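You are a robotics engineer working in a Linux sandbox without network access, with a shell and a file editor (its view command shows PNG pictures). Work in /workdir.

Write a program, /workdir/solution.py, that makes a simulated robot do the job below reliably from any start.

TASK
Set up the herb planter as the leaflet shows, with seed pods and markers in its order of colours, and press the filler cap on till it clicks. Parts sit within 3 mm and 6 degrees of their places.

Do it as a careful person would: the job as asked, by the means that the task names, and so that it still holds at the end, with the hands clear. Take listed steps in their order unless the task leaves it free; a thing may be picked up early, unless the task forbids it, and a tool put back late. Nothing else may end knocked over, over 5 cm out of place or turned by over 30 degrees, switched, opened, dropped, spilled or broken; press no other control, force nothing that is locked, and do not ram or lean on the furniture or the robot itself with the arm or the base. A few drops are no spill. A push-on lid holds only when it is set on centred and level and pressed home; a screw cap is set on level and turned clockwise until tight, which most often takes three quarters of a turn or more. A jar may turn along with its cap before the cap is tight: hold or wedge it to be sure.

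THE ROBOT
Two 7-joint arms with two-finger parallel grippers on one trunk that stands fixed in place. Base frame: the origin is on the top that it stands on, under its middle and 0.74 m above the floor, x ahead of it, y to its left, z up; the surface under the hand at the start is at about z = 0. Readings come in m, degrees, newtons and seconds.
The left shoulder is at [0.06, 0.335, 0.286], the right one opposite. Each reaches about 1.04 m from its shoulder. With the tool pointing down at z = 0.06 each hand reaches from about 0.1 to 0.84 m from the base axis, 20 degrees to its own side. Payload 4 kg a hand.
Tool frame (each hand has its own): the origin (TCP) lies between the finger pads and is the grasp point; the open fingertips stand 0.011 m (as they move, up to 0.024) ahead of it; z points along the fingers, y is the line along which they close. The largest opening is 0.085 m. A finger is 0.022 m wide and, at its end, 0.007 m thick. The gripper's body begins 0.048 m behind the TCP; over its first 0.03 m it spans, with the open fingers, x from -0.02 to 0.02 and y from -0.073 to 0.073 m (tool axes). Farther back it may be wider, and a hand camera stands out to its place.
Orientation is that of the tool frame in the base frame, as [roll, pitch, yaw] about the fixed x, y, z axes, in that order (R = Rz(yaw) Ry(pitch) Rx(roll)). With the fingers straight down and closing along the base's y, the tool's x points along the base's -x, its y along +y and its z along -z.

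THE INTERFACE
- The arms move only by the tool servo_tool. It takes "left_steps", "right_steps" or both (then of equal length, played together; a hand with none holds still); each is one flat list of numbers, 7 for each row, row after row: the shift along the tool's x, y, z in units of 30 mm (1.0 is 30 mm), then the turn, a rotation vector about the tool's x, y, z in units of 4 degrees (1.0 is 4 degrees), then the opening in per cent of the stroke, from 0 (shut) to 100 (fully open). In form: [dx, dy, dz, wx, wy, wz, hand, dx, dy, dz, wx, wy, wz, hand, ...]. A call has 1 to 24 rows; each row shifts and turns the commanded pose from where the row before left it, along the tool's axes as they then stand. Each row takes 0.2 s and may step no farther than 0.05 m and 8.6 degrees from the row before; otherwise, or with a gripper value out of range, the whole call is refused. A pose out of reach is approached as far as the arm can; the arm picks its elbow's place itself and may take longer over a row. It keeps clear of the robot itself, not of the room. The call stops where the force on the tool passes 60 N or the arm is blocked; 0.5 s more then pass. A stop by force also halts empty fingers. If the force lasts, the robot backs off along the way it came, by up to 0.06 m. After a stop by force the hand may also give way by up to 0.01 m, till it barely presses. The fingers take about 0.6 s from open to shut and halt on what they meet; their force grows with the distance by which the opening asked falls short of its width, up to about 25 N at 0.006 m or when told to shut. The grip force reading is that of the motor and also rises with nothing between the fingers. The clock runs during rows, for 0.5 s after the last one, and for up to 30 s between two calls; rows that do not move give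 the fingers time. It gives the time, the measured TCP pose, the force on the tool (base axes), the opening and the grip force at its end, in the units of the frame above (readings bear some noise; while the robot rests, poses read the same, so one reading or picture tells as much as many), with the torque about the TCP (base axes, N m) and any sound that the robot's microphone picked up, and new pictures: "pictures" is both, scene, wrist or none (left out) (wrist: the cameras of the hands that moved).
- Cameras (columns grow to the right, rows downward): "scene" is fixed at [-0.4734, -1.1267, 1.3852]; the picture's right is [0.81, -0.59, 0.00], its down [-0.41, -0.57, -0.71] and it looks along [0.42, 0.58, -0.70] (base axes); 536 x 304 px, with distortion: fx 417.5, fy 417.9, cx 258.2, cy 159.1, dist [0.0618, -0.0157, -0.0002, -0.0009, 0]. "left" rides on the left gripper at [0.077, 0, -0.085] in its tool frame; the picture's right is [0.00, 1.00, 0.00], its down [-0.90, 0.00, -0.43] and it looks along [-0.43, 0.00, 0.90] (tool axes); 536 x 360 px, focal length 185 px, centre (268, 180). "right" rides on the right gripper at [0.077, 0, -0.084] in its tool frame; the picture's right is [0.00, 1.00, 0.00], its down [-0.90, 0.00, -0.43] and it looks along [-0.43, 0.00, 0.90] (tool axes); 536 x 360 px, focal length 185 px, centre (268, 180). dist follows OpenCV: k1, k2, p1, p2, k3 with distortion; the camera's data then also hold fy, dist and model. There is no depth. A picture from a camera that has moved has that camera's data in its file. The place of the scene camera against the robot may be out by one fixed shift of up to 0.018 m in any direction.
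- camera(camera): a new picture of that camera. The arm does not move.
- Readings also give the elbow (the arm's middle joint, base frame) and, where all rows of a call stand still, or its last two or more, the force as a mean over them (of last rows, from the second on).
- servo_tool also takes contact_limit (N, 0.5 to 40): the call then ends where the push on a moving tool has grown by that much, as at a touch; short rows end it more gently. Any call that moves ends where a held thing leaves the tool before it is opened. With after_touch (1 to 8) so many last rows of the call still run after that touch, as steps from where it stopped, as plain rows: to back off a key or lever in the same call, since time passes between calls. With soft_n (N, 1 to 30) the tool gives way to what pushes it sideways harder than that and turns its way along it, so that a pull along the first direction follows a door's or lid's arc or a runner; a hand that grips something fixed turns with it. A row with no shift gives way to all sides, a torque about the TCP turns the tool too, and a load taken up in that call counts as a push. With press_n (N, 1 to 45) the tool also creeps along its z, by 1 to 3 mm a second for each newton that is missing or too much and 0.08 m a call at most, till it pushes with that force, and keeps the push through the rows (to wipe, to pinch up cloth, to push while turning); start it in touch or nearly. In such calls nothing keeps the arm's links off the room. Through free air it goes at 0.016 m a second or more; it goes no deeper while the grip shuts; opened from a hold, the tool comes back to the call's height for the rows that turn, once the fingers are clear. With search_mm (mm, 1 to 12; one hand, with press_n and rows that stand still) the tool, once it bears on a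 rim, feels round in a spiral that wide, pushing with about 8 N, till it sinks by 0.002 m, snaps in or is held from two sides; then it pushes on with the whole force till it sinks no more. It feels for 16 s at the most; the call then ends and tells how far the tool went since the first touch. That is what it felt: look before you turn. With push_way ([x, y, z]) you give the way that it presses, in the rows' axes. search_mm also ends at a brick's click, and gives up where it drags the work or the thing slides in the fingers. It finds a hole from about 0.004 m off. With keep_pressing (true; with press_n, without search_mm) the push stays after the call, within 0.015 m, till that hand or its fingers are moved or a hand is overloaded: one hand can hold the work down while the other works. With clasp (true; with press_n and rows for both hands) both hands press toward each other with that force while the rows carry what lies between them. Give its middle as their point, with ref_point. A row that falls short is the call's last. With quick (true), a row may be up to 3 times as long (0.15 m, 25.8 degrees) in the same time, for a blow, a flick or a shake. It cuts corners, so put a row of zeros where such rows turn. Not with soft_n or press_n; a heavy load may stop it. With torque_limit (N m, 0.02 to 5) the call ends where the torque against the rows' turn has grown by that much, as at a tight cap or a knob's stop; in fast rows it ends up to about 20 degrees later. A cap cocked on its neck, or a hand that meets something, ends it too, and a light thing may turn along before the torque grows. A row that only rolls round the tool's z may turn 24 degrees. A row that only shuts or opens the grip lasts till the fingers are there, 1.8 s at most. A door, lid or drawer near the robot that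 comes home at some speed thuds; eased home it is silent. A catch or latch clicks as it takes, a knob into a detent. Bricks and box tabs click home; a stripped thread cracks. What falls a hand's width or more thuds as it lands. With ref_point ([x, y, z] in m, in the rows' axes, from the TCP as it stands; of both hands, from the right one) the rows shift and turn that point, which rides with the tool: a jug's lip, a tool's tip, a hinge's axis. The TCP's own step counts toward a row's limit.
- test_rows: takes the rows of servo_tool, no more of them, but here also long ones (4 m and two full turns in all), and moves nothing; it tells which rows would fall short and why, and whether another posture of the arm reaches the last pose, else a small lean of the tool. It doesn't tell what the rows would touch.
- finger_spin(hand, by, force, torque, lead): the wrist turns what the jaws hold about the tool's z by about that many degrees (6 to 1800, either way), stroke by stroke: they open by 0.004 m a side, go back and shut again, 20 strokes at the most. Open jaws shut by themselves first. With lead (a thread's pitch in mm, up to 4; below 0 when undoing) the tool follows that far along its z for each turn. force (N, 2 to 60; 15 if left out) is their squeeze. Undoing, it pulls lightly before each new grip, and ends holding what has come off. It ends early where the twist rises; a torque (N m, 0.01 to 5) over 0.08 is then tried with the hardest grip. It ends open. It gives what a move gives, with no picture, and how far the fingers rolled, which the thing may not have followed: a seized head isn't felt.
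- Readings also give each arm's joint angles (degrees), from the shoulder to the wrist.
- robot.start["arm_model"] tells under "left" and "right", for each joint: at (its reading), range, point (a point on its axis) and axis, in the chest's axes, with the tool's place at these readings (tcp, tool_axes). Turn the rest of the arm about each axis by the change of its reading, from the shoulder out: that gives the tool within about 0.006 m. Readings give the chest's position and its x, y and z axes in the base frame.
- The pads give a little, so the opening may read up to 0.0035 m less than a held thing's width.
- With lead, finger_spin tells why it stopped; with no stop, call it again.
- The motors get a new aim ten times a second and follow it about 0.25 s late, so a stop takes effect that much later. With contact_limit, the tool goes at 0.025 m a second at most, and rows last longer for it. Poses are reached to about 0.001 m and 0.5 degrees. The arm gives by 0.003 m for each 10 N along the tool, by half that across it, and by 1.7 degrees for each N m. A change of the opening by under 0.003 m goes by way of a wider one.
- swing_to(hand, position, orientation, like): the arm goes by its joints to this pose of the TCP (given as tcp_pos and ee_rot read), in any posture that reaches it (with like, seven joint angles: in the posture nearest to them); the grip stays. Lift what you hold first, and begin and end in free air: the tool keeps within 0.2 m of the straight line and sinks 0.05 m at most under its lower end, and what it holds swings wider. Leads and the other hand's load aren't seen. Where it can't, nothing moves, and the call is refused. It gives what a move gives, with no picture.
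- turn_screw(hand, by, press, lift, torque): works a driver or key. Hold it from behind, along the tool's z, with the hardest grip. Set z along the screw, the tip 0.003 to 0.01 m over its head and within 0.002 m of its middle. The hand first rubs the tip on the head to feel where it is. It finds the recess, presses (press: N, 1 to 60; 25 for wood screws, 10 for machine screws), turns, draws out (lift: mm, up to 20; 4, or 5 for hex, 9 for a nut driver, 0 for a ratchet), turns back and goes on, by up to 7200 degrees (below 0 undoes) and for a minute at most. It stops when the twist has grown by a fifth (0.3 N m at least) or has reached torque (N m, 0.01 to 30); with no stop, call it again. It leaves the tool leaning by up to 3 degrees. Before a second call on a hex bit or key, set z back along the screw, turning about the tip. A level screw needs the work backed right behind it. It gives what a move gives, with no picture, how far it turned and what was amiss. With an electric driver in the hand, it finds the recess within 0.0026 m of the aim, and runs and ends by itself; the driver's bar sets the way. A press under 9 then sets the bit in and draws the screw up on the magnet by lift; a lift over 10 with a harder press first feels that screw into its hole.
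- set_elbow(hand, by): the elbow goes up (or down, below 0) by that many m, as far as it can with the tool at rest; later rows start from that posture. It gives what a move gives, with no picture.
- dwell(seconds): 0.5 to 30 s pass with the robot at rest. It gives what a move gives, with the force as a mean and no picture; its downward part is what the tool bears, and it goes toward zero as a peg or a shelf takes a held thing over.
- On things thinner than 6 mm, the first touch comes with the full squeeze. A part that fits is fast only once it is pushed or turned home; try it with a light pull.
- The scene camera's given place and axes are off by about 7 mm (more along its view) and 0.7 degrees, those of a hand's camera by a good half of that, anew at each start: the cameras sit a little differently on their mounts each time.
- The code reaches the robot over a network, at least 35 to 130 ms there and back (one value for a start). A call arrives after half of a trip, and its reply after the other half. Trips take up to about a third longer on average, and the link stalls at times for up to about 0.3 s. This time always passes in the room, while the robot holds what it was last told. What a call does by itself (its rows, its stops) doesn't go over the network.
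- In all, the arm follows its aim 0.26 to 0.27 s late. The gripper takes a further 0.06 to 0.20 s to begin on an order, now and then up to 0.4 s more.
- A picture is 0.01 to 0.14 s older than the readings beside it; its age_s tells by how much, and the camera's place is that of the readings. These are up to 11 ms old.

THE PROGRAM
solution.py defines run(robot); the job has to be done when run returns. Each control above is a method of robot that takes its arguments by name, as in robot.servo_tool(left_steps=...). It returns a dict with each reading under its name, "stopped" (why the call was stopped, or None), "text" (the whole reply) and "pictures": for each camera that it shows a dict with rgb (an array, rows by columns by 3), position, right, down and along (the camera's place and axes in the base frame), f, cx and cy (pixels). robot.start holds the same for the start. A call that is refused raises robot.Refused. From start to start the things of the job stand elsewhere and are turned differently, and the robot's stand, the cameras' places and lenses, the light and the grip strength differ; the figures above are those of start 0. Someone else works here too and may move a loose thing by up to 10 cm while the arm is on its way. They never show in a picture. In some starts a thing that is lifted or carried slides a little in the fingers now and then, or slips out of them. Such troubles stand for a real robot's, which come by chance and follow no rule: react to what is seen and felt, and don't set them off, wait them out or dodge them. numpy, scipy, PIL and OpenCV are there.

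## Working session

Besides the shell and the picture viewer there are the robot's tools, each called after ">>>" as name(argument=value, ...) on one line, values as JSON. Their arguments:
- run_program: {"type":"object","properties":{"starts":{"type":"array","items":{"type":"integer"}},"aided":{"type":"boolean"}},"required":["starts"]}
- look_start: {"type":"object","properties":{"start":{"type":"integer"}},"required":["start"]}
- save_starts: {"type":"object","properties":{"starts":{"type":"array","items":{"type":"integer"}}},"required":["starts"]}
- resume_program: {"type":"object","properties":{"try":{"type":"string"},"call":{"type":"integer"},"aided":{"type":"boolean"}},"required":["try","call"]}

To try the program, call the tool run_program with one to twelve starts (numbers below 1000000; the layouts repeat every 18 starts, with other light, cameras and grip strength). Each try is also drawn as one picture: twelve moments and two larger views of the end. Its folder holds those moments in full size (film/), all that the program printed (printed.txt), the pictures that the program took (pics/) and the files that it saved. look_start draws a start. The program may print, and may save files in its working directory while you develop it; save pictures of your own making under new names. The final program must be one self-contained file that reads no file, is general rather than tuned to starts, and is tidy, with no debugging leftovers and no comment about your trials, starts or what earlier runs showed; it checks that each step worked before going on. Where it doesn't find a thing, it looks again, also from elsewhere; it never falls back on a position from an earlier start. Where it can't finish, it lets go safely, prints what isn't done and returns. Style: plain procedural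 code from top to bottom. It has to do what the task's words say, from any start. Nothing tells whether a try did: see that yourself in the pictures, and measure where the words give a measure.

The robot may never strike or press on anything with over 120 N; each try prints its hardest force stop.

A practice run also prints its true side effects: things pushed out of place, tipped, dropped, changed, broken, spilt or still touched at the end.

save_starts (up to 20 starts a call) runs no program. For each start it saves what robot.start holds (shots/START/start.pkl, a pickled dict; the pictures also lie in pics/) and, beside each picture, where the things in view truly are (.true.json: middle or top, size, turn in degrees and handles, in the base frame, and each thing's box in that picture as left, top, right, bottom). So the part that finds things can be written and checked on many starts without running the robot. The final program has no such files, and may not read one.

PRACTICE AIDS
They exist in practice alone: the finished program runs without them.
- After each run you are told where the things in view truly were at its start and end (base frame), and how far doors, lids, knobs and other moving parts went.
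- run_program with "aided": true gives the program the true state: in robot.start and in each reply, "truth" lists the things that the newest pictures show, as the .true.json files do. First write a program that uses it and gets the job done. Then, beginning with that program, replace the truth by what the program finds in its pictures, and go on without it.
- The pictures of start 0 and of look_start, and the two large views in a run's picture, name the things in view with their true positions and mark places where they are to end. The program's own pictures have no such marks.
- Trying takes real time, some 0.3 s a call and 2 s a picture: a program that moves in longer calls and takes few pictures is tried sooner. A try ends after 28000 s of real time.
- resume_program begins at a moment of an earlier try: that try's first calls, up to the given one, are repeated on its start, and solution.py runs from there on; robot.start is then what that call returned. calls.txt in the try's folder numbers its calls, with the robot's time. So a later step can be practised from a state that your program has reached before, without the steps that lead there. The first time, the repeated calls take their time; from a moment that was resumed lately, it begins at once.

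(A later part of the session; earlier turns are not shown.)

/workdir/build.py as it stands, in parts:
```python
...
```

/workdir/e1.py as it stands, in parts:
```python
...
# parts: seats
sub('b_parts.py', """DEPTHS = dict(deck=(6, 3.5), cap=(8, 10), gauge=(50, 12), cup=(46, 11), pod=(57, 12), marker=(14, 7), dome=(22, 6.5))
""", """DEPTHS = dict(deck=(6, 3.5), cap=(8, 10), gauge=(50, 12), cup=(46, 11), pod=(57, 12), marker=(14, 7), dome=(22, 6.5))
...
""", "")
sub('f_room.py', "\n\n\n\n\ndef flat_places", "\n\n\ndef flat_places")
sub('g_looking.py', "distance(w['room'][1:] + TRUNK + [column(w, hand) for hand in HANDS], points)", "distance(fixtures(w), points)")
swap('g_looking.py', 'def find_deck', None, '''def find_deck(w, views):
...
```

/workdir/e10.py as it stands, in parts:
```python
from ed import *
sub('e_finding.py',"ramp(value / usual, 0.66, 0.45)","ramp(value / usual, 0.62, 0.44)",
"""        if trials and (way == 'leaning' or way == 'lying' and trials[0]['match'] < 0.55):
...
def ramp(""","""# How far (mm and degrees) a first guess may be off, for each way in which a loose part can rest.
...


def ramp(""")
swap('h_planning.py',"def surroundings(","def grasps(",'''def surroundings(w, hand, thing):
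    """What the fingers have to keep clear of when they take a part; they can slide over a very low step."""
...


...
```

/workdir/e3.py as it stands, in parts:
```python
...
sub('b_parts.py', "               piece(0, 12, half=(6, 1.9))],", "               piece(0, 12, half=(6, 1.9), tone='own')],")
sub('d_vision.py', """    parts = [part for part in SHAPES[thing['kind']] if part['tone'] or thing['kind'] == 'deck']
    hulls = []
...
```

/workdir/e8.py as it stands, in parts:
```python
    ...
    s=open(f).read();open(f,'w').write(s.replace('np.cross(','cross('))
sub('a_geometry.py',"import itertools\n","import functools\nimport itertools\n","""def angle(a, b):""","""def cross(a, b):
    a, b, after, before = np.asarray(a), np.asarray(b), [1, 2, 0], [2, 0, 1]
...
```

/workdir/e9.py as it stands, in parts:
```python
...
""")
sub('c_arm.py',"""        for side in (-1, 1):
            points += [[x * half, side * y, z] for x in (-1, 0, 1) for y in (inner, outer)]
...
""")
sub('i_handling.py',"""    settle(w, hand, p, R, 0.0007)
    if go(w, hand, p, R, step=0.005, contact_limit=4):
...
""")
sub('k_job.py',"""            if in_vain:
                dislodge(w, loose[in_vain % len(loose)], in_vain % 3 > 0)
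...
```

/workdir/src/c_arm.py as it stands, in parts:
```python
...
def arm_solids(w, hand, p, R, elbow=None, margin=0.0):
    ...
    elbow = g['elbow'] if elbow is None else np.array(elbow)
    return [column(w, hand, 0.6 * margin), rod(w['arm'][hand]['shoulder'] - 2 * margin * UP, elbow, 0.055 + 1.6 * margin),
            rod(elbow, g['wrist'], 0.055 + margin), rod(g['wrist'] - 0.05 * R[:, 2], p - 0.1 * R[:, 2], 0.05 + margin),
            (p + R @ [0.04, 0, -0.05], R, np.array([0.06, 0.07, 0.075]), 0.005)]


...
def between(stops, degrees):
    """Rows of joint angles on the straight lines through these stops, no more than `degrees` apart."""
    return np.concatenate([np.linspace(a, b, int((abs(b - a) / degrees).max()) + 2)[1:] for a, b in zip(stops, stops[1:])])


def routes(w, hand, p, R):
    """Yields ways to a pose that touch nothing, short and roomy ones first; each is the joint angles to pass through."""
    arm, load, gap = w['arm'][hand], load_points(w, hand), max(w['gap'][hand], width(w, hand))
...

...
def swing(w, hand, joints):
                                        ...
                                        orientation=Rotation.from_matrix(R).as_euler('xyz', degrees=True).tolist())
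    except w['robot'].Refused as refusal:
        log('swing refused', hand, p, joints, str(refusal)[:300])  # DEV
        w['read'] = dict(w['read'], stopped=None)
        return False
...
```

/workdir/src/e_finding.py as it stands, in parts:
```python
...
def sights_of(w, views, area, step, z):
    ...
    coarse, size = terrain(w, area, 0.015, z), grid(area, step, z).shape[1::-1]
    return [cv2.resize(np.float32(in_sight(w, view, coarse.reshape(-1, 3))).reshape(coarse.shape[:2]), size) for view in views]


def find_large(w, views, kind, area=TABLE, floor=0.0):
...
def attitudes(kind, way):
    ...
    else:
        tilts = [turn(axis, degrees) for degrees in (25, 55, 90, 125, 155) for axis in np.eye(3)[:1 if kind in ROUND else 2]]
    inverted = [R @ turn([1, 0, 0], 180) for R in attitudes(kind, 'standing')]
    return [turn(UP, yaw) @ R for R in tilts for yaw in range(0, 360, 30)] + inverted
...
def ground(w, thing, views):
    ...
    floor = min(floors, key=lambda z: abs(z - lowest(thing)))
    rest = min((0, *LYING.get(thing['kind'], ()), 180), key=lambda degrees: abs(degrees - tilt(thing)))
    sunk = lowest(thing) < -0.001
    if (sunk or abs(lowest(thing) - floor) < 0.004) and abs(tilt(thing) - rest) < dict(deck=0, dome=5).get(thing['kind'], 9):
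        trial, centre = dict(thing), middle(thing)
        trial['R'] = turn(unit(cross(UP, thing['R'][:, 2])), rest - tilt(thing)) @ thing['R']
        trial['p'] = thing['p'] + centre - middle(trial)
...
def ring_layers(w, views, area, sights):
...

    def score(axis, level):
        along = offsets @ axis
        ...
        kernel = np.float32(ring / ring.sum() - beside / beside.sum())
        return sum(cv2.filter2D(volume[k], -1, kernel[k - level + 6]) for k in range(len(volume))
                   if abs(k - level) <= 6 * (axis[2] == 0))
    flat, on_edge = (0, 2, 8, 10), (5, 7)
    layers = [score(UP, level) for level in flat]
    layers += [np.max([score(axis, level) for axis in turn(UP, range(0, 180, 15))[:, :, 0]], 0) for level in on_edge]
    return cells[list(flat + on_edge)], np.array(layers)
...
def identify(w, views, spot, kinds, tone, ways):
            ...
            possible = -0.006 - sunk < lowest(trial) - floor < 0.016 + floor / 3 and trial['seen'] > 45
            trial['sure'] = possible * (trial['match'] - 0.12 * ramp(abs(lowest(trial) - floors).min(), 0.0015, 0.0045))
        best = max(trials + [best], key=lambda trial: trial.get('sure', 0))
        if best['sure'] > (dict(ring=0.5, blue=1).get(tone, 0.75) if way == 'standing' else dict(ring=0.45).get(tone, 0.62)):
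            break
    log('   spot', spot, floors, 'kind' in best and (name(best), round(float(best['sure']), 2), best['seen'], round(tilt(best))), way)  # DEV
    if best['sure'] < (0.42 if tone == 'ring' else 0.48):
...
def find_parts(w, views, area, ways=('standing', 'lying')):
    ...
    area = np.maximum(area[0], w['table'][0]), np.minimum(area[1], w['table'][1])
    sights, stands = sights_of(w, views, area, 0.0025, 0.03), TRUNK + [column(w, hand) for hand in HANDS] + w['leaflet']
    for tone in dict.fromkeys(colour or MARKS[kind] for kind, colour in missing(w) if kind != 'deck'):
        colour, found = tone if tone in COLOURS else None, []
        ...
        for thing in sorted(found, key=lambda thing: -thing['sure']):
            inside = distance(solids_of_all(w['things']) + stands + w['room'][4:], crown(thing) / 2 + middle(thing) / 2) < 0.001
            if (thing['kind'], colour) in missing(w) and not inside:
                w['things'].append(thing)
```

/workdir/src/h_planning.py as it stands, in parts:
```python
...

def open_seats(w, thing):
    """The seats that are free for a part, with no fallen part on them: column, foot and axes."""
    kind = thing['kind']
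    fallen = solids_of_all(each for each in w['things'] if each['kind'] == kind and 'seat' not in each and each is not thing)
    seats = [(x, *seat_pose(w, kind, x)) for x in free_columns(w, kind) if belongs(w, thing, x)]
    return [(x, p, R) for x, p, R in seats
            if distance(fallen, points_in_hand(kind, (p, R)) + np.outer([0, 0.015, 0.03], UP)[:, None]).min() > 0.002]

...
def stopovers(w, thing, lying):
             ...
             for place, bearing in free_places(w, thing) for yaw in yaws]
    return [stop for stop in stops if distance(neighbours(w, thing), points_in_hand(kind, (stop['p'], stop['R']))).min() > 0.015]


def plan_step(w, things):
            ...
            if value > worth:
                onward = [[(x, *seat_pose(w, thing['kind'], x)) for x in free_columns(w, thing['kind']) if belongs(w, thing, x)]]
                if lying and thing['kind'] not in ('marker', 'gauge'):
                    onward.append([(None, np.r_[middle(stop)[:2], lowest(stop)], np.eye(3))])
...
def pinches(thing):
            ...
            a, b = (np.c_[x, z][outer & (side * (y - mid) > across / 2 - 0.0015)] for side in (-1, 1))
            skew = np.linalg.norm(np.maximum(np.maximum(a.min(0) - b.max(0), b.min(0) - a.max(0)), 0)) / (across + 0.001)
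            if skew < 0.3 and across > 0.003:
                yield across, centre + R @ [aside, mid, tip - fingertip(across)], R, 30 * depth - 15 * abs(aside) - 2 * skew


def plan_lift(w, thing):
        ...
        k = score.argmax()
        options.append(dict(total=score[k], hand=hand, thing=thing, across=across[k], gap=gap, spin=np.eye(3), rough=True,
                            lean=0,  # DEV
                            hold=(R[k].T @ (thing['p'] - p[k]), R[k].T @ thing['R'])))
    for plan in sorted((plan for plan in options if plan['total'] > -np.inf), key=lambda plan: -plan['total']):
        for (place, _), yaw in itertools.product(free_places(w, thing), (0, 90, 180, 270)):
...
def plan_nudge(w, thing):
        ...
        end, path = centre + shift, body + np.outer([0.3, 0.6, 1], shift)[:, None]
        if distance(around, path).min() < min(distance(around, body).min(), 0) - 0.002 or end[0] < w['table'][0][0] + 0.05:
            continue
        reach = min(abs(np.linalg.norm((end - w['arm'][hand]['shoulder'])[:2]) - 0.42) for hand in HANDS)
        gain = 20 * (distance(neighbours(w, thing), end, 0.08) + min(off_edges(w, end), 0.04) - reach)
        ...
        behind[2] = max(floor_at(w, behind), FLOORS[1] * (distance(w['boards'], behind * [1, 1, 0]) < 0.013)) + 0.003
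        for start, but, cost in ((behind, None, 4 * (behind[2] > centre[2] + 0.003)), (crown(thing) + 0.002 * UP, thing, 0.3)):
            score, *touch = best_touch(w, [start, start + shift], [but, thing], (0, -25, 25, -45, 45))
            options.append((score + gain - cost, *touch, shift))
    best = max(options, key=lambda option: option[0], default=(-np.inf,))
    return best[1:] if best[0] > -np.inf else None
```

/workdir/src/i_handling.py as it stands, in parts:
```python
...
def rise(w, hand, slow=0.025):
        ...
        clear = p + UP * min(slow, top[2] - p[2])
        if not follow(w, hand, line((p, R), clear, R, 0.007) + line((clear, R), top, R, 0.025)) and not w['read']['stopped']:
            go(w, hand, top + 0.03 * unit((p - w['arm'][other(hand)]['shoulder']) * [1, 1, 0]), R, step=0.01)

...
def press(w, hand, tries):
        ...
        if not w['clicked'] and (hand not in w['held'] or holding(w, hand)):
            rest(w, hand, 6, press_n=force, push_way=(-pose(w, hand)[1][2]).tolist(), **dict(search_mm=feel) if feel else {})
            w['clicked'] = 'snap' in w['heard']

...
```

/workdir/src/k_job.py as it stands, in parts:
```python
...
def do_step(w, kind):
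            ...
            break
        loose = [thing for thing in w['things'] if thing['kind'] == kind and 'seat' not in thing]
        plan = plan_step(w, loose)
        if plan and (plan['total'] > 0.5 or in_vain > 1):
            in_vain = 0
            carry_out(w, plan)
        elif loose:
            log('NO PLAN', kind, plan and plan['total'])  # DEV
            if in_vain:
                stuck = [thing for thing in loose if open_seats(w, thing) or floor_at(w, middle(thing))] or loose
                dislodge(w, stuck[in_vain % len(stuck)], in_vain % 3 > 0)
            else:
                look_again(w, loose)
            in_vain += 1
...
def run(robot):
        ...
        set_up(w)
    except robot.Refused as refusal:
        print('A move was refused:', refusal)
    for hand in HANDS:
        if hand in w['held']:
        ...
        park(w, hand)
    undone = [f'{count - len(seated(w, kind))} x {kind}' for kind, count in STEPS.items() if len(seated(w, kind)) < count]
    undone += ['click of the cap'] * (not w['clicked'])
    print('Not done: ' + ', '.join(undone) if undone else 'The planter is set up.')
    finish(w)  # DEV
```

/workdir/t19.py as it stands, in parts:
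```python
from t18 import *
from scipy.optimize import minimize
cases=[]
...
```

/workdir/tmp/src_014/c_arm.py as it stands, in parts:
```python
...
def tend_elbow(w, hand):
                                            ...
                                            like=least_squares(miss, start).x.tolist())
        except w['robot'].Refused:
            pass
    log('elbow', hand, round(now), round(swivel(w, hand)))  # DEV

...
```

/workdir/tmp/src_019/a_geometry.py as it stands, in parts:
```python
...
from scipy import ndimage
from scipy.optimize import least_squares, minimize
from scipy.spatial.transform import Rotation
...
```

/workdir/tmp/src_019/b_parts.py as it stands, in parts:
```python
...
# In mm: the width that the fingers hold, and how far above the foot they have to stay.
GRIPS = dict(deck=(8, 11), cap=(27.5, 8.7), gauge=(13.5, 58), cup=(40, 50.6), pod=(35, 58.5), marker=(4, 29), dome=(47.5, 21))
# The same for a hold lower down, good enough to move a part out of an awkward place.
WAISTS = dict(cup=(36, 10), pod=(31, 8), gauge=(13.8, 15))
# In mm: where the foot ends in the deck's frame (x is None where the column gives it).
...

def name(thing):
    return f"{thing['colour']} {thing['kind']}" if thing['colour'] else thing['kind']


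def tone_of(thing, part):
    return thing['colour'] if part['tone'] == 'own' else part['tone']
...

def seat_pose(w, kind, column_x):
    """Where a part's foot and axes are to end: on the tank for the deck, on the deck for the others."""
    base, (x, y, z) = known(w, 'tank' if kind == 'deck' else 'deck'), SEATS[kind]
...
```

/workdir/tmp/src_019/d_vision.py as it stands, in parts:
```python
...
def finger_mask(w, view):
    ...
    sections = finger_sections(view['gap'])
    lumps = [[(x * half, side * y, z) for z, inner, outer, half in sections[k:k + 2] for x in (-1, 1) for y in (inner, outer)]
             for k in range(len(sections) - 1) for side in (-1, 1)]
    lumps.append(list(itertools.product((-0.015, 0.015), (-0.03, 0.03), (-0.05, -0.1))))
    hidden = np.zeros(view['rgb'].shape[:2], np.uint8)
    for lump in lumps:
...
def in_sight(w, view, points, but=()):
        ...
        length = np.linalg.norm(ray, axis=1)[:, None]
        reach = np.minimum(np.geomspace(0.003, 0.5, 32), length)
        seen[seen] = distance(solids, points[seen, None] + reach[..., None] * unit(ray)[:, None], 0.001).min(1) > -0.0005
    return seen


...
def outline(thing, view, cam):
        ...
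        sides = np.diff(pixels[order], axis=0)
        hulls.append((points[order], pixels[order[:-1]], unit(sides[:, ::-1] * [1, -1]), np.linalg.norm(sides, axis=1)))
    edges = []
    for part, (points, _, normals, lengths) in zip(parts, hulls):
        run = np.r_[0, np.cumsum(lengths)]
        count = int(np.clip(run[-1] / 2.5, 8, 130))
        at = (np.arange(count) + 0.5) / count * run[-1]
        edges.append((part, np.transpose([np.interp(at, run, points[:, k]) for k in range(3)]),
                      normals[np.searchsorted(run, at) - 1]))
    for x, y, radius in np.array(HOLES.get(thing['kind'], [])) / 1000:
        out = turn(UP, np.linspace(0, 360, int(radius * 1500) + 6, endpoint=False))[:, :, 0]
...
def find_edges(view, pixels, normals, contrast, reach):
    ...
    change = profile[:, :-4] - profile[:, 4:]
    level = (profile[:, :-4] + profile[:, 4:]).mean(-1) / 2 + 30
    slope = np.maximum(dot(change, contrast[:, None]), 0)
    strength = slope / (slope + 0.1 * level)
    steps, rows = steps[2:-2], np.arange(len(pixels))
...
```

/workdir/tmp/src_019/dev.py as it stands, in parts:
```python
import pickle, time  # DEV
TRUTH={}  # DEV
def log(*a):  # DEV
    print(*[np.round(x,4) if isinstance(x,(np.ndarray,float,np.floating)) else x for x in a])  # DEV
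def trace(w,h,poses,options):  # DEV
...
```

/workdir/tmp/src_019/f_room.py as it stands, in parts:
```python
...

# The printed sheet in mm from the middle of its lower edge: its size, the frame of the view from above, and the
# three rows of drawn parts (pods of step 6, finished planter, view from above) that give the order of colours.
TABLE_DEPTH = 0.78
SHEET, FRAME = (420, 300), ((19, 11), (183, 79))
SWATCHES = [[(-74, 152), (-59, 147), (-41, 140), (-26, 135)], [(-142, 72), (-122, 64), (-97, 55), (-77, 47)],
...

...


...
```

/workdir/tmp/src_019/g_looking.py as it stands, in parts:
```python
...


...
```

```bash
cd /workdir && cp -r src tmp/src_pre_tidy && cat > e11.py <<'EOF'
from ed import sub
sub('a_geometry.py', 'from scipy.optimize import least_squares, minimize', 'from scipy.optimize import minimize')
sub('b_parts.py',
"""GRIPS = dict(deck=(8, 11), cap=(27.5, 8.7), gauge=(13.5, 58), cup=(40, 50.6), pod=(35, 58.5), marker=(4, 29), dome=(47.5, 21))
""",
"""GRIPS = dict(deck=(8, 11), cap=(27.5, 8.7), gauge=(13.5, 58), cup=(40, 50.6), pod=(35, 58.5), marker=(4, 29),
             dome=(47.5, 21))
""",
'''def name(thing):
    return f"{thing['colour']} {thing['kind']}" if thing['colour'] else thing['kind']


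''', '')
sub('dev.py', "TRUTH={}  # DEV\n", "TRUTH={}  # DEV\ndef name(thing):return f\"{thing['colour']} {thing['kind']}\" if thing['colour'] else thing['kind']  # DEV\n")
sub('c_arm.py',
"""    return [column(w, hand, 0.6 * margin), rod(w['arm'][hand]['shoulder'] - 2 * margin * UP, elbow, 0.055 + 1.6 * margin),
""",
"""    return [column(w, hand, 0.6 * margin),
            rod(w['arm'][hand]['shoulder'] - 2 * margin * UP, elbow, 0.055 + 1.6 * margin),
""",
"""    return np.concatenate([np.linspace(a, b, int((abs(b - a) / degrees).max()) + 2)[1:] for a, b in zip(stops, stops[1:])])
""",
"""    legs = zip(stops, stops[1:])
    return np.concatenate([np.linspace(a, b, int((abs(b - a) / degrees).max()) + 2)[1:] for a, b in legs])
""",
'''"""Yields ways to a pose that touch nothing, short and roomy ones first; each is the joint angles to pass through."""''',
'''"""Yields free ways to a pose, short and roomy ones first; each is the joint angles to pass through."""''',
"""    except w['robot'].Refused as refusal:
        log('swing refused', hand, p, joints, str(refusal)[:300])  # DEV
""",
"""    except w['robot'].Refused:
        log('swing refused', hand, p, joints)  # DEV
""")
sub('d_vision.py',
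"""    lumps = [[(x * half, side * y, z) for z, inner, outer, half in sections[k:k + 2] for x in (-1, 1) for y in (inner, outer)]
             for k in range(len(sections) - 1) for side in (-1, 1)]
""",
"""    lumps = [[(x * half, side * y, z)
              for z, inner, outer, half in sections[k:k + 2] for x in (-1, 1) for y in (inner, outer)]
             for k in range(len(sections) - 1) for side in (-1, 1)]
""",
"""        reach = np.minimum(np.geomspace(0.003, 0.5, 32), length)
        seen[seen] = distance(solids, points[seen, None] + reach[..., None] * unit(ray)[:, None], 0.001).min(1) > -0.0005
""",
"""        reach = np.minimum(np.geomspace(0.003, 0.5, 32), length)
        on_the_way = points[seen, None] + reach[..., None] * unit(ray)[:, None]
        seen[seen] = distance(solids, on_the_way, 0.001).min(1) > -0.0005
""",
"""        hulls.append((points[order], pixels[order[:-1]], unit(sides[:, ::-1] * [1, -1]), np.linalg.norm(sides, axis=1)))
""",
"""        hulls.append((points[order], pixels[order[:-1]], unit(sides[:, ::-1] * [1, -1]), np.linalg.norm(sides, axis=1)))
""",
"""        run = np.r_[0, np.cumsum(lengths)]
        count = int(np.clip(run[-1] / 2.5, 8, 130))
        at = (np.arange(count) + 0.5) / count * run[-1]
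        edges.append((part, np.transpose([np.interp(at, run, points[:, k]) for k in range(3)]),
                      normals[np.searchsorted(run, at) - 1]))
""",
"""        arc = np.r_[0, np.cumsum(lengths)]
        count = int(np.clip(arc[-1] / 2.5, 8, 130))
        at = (np.arange(count) + 0.5) / count * arc[-1]
        edges.append((part, np.transpose([np.interp(at, arc, points[:, k]) for k in range(3)]),
                      normals[np.searchsorted(arc, at) - 1]))
""",
"""    level = (profile[:, :-4] + profile[:, 4:]).mean(-1) / 2 + 30
""",
"""    brightness = (profile[:, :-4] + profile[:, 4:]).mean(-1) / 2 + 30
""",
"(slope + 0.1 * level)", "(slope + 0.1 * brightness)")
sub('e_finding.py',
"""    return [cv2.resize(np.float32(in_sight(w, view, coarse.reshape(-1, 3))).reshape(coarse.shape[:2]), size) for view in views]
""",
"""    return [cv2.resize(np.float32(in_sight(w, view, coarse.reshape(-1, 3))).reshape(coarse.shape[:2]), size)
            for view in views]
""",
"""        tilts = [turn(axis, degrees) for degrees in (25, 55, 90, 125, 155) for axis in np.eye(3)[:1 if kind in ROUND else 2]]
""",
"""        axes = np.eye(3)[:1 if kind in ROUND else 2]
        tilts = [turn(axis, degrees) for degrees in (25, 55, 90, 125, 155) for axis in axes]
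""",
"""    rest = min((0, *LYING.get(thing['kind'], ()), 180), key=lambda degrees: abs(degrees - tilt(thing)))
    sunk = lowest(thing) < -0.001
    if (sunk or abs(lowest(thing) - floor) < 0.004) and abs(tilt(thing) - rest) < dict(deck=0, dome=5).get(thing['kind'], 9):
""",
"""    stable = min((0, *LYING.get(thing['kind'], ()), 180), key=lambda degrees: abs(degrees - tilt(thing)))
    sunk, leeway = lowest(thing) < -0.001, dict(deck=0, dome=5).get(thing['kind'], 9)
    if (sunk or abs(lowest(thing) - floor) < 0.004) and abs(tilt(thing) - stable) < leeway:
""",
"rest - tilt(thing)) @ thing['R']", "stable - tilt(thing)) @ thing['R']",
"def score(axis, level):", "def score(axis, storey):",
"kernel[k - level + 6]", "kernel[k - storey + 6]",
"if abs(k - level) <= 6", "if abs(k - storey) <= 6",
"[score(UP, level) for level in flat]", "[score(UP, storey) for storey in flat]",
"[np.max([score(axis, level) for axis in turn(UP, range(0, 180, 15))[:, :, 0]], 0) for level in on_edge]",
"[np.max([score(axis, storey) for axis in turn(UP, range(0, 180, 15))[:, :, 0]], 0) for storey in on_edge]",
"""            trial['sure'] = possible * (trial['match'] - 0.12 * ramp(abs(lowest(trial) - floors).min(), 0.0015, 0.0045))
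""",
"""            afloat = ramp(abs(lowest(trial) - floors).min(), 0.0015, 0.0045)
            trial['sure'] = possible * (trial['match'] - 0.12 * afloat)
""",
"""        if best['sure'] > (dict(ring=0.5, blue=1).get(tone, 0.75) if way == 'standing' else dict(ring=0.45).get(tone, 0.62)):
            break
""",
"""        enough = dict(ring=0.5, blue=1).get(tone, 0.75) if way == 'standing' else dict(ring=0.45).get(tone, 0.62)
        if best['sure'] > enough:
            break
""",
"""    sights, stands = sights_of(w, views, area, 0.0025, 0.03), TRUNK + [column(w, hand) for hand in HANDS] + w['leaflet']
""",
"""    sights = sights_of(w, views, area, 0.0025, 0.03)
    stands = TRUNK + [column(w, hand) for hand in HANDS] + w['leaflet']
""",
"""            inside = distance(solids_of_all(w['things']) + stands + w['room'][4:], crown(thing) / 2 + middle(thing) / 2) < 0.001
""",
"""            core = (crown(thing) + middle(thing)) / 2
            inside = distance(solids_of_all(w['things']) + stands + w['room'][4:], core) < 0.001
""")
sub('f_room.py',
"""# The printed sheet in mm from the middle of its lower edge: its size, the frame of the view from above, and the
# three rows of drawn parts (pods of step 6, finished planter, view from above) that give the order of colours.
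TABLE_DEPTH = 0.78
""",
"""TABLE_DEPTH = 0.78
# The printed sheet in mm from the middle of its lower edge: its size, the frame of the view from above, and the
# three rows of drawn parts (pods of step 6, finished planter, view from above) that give the order of colours.
""",
"""            tint = sheet[u - 3:u + 4, v - 2:v + 3].mean((0, 1)) - np.median(sheet[u - 20:u + 21, v - 10:v + 21], (0, 1))
""",
"""            paper = np.median(sheet[u - 20:u + 21, v - 10:v + 21], (0, 1))
            tint = sheet[u - 3:u + 4, v - 2:v + 3].mean((0, 1)) - paper
""",
"""    boxes = [cv2.minAreaRect(cells[patches == k][:, :2] * 1000) for k in np.flatnonzero(np.bincount(patches.ravel()) > 1500) if k]
""",
"""    large = np.flatnonzero(np.bincount(patches.ravel()) > 1500)
    boxes = [cv2.minAreaRect(cells[patches == k][:, :2] * 1000) for k in large if k]
""",
"""    return np.minimum(abs(distance(w['boards'], points * [1, 1, 0] - 0.09 * UP)), distance(w['holders'].values(), points))
""",
"""    from_edges = abs(distance(w['boards'], points * [1, 1, 0] - 0.09 * UP))
    return np.minimum(from_edges, distance(w['holders'].values(), points))
""")
sub('g_looking.py',
"""    thing['p'], thing['R'] = np.r_[middle(thing)[:2], z], turn(unit(cross(thing['R'][:, 2], UP)), tilt(thing)) @ thing['R']
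""",
"""    upright = turn(unit(cross(thing['R'][:, 2], UP)), tilt(thing))
    thing['p'], thing['R'] = np.r_[middle(thing)[:2], z], upright @ thing['R']
""",
'''"""Looks for the parts that are newly missing: round a place first, then all over the table, then from more sides."""''',
'''"""Looks for newly missing parts: round a place first, then all over the table, then from more sides."""''')
sub('h_planning.py',
"""    fallen = solids_of_all(each for each in w['things'] if each['kind'] == kind and 'seat' not in each and each is not thing)
    seats = [(x, *seat_pose(w, kind, x)) for x in free_columns(w, kind) if belongs(w, thing, x)]
    return [(x, p, R) for x, p, R in seats
""",
"""    fallen = solids_of_all(each for each in loose(w, kind) if each is not thing)
    return [(x, p, R) for x, p, R in own_seats(w, thing)
""",
'''def open_seats(w, thing):
    """The seats that are free for a part, with no fallen part on them: column, foot and axes."""
''',
'''def own_seats(w, thing):
    """The free seats that a part may go into: column, foot and axes."""
    return [(x, *seat_pose(w, thing['kind'], x)) for x in free_columns(w, thing['kind']) if belongs(w, thing, x)]


def open_seats(w, thing):
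    """Those of a part's seats that have no fallen part on them."""
''',
"""    return [stop for stop in stops if distance(neighbours(w, thing), points_in_hand(kind, (stop['p'], stop['R']))).min() > 0.015]
""",
"""    return [stop for stop in stops
            if distance(neighbours(w, thing), points_in_hand(kind, (stop['p'], stop['R']))).min() > 0.015]
""",
"""                onward = [[(x, *seat_pose(w, thing['kind'], x)) for x in free_columns(w, thing['kind']) if belongs(w, thing, x)]]
""",
"""                onward = [own_seats(w, thing)]
""",
"""            skew = np.linalg.norm(np.maximum(np.maximum(a.min(0) - b.max(0), b.min(0) - a.max(0)), 0)) / (across + 0.001)
            if skew < 0.3 and across > 0.003:
                yield across, centre + R @ [aside, mid, tip - fingertip(across)], R, 30 * depth - 15 * abs(aside) - 2 * skew
""",
"""            apart = np.maximum(a.min(0) - b.max(0), b.min(0) - a.max(0))
            skew = np.linalg.norm(np.maximum(apart, 0)) / (across + 0.001)
            if skew < 0.3 and across > 0.003:
                merit = 30 * depth - 15 * abs(aside) - 2 * skew
                yield across, centre + R @ [aside, mid, tip - fingertip(across)], R, merit
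""",
"""        options.append(dict(total=score[k], hand=hand, thing=thing, across=across[k], gap=gap, spin=np.eye(3), rough=True,
                            lean=0,  # DEV
                            hold=(R[k].T @ (thing['p'] - p[k]), R[k].T @ thing['R'])))
""",
"""        options.append(dict(total=score[k], hand=hand, thing=thing, across=across[k], gap=gap, spin=np.eye(3),
                            lean=0,  # DEV
                            hold=(R[k].T @ (thing['p'] - p[k]), R[k].T @ thing['R']), rough=True))
""",
"""        if distance(around, path).min() < min(distance(around, body).min(), 0) - 0.002 or end[0] < w['table'][0][0] + 0.05:
            continue
""",
"""        blocked = distance(around, path).min() < min(distance(around, body).min(), 0) - 0.002
        if blocked or end[0] < w['table'][0][0] + 0.05:
            continue
""",
"""        for start, but, cost in ((behind, None, 4 * (behind[2] > centre[2] + 0.003)), (crown(thing) + 0.002 * UP, thing, 0.3)):
            score, *touch = best_touch(w, [start, start + shift], [but, thing], (0, -25, 25, -45, 45))
            options.append((score + gain - cost, *touch, shift))
""",
"""        push, drag = (behind, None, 4 * (behind[2] > centre[2] + 0.003)), (crown(thing) + 0.002 * UP, thing, 0.3)
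        for start, but, cost in (push, drag):
            score, hand, p, R = best_touch(w, [start, start + shift], [but, thing], (0, -25, 25, -45, 45))
            options.append((score + gain - cost, hand, p, R, shift))
""")
sub('b_parts.py',
"""def seat_pose(w, kind, column_x):
""",
"""def loose(w, kind):
    return [thing for thing in w['things'] if thing['kind'] == kind and 'seat' not in thing]


def seat_pose(w, kind, column_x):
""")
sub('i_handling.py',
"""        if not follow(w, hand, line((p, R), clear, R, 0.007) + line((clear, R), top, R, 0.025)) and not w['read']['stopped']:
""",
"""        way = line((p, R), clear, R, 0.007) + line((clear, R), top, R, 0.025)
        if not follow(w, hand, way) and not w['read']['stopped']:
""",
"""            rest(w, hand, 6, press_n=force, push_way=(-pose(w, hand)[1][2]).tolist(), **dict(search_mm=feel) if feel else {})
""",
"""            feeling = dict(search_mm=feel) if feel else {}
            rest(w, hand, 6, press_n=force, push_way=(-pose(w, hand)[1][2]).tolist(), **feeling)
""")
sub('k_job.py',
"""        loose = [thing for thing in w['things'] if thing['kind'] == kind and 'seat' not in thing]
        plan = plan_step(w, loose)
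""",
"""        parts = loose(w, kind)
        plan = plan_step(w, parts)
""",
"        elif loose:\n", "        elif parts:\n",
"[thing for thing in loose if open_seats(w, thing) or floor_at(w, middle(thing))] or loose",
"[thing for thing in parts if open_seats(w, thing) or floor_at(w, middle(thing))] or parts",
"look_again(w, loose)", "look_again(w, parts)",
"""    except robot.Refused as refusal:
        print('A move was refused:', refusal)
""",
"""    except (robot.Refused, ArithmeticError, LookupError, ValueError, cv2.error) as error:
        print('The work had to be broken off:', repr(error))
        import traceback; traceback.print_exc()  # DEV
""",
"""    undone = [f'{count - len(seated(w, kind))} x {kind}' for kind, count in STEPS.items() if len(seated(w, kind)) < count]
    undone += ['click of the cap'] * (not w['clicked'])
""",
"""    short = {kind: count - len(seated(w, kind)) for kind, count in STEPS.items()}
    undone = [f'{count} x {kind}' for kind, count in short.items() if count] + ['click of the cap'] * (not w['clicked'])
""")
EOF
python e11.py && python build.py final && awk 'length>120 {print FNR": "length": "$0}' solution.py; python -m pyflakes solution.py 2>&1 | head; grep -n "DEV\|truth\|log(\|open(" solution.py | head; cat t6.py
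```

```text
2033 lines
python3.13: No module named pyflakes
572:    pixels = np.log(pixels[(pixels.min(1) > 45) & (pixels.max(1) < 245)])
1087:    sheet = np.log((pictures * counts[..., None]).sum(0) / (counts.sum(0)[..., None] + 0.01) + 15)
from dv import *
quiet=len(sys.argv)>2
if quiet:S.log=lambda *a:None
for k in map(int,sys.argv[1:]):
    w=loadcal(k);tank=w['things'][0];V=w['views'];t0=time.time()
    L=S.find_leaflet(w,V,tank);B=S.find_bounds(w,V,tank);S.furnish(w,L,B);t1=time.time()
    S.find_parts(w,V,w['table']);T=truth(V);bad=[];err=[]
    for t in T:
        if t['kind']=='deck':continue
        c=[(np.linalg.norm(S.middle(x)-t['c']),i) for i,x in enumerate(w['things']) if S.name(x)==S.name(t)]
        d,i=min(c,default=(1,0));x=w['things'][i];err.append(d)
        if d>0.0025 or abs(S.tilt(x)-t['tilt'])>5:bad.append((S.name(t),t['c'].tolist(),t['tilt'],np.round((S.middle(x)-t['c'])*1000,1).tolist(),round(S.tilt(x))))
    print(k,'t %.0f %.0f'%(t1-t0,time.time()-t1),np.round(np.array(B)-tank['p'][[0,1,1]],3),'med %.1f'%(np.median(err)*1000),'missing',S.missing(w),'low',[(S.name(x),round(float(x['sure']),2)) for x in w['things'][2:] if x['sure']<0.7],bad)
    pickle.dump({k_:w[k_] for k_ in('mount','things','room','leaflet','table')},open(f'tmp/world{k}.pkl','wb'))
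```

```bash
cd /workdir && cat > chk.py <<'EOF'
import symtable,builtins,ast
src=open('solution.py').read();top=symtable.symtable(src,'s','exec')
G={s.get_name() for s in top.get_symbols() if s.is_assigned() or s.is_imported() or s.is_namespace()}
used=set()
def walk(t):
    for s in t.get_symbols():
        if s.is_global() and s.is_referenced():
            used.add(s.get_name())
            if s.get_name() not in G and not hasattr(builtins,s.get_name()):print('undefined',t.get_name(),s.get_name())
        if t is not top and s.is_local() and s.get_name() in G:print('shadow',t.get_name(),s.get_name())
    for c in t.get_children():walk(c)
walk(top)
print('unused',G-used)
EOF
python chk.py; python build.py && OMP_NUM_THREADS=1 timeout 500 python t6.py 0 2>&1 | tail -3; OMP_NUM_THREADS=1 timeout 200 python t35.py 2>&1 | tail -5; python build.py final
```

```text
shadow rod x
shadow distance x
shadow seat_pose x
shadow free_columns x
shadow rows_for x
shadow finger_mask x
shadow outline x
shadow ramp x
shadow grid x
shadow find_large x
shadow ring_layers x
shadow find_bounds x
shadow own_seats x
shadow open_seats x
shadow pinches x
shadow attempt x
unused {'run'}
2099 lines
   spot [ 0.5045 -0.512   0.004 ] [0.] ('dome', 0.73, 687, 1) standing
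   spot [ 0.4045 -0.267   0.012 ] [0.008] ('dome', 0.8, 786, 2) standing
0 t 1 8 [ 0.376  0.632 -0.632] med 0.6 missing [] low [('yellow marker', 0.65)] []
019_start48 157 purple marker [ 0.3339 -0.0939  0.0678] [0.07 1.   0.  ] 1 s None None
019_start48 159 purple marker [ 0.3325 -0.0923  0.0676] [0.05 1.   0.  ] 1 s None None
019_start48 167 purple marker [ 0.3286 -0.0897  0.0669] [0.01 1.   0.  ] 7 s 2.0 (np.float64(1.22), 'left', np.float64(0.0311), array([ 0.3286, -0.0897,  0.0894]), array([-0.97,  0.26,  0.  ]))
019_start45 135 yellow marker [ 0.3354 -0.0157  0.0782] [-0.74  0.66  0.09] 1 s -0.9 (np.float64(2.22), 'left', np.float64(0.044), array([ 0.3354, -0.0162,  0.0928]), array([ 0.,  1., -0.]))
019_start36 90 cup [ 0.3979 -0.1577  0.0231] [-0.09  0.96  0.26] 1 s None (np.float64(2.05), 'left', np.float64(0.0684), array([ 0.3979, -0.1584,  0.0456]), array([-0.,  1.,  0.]))
2033 lines
```

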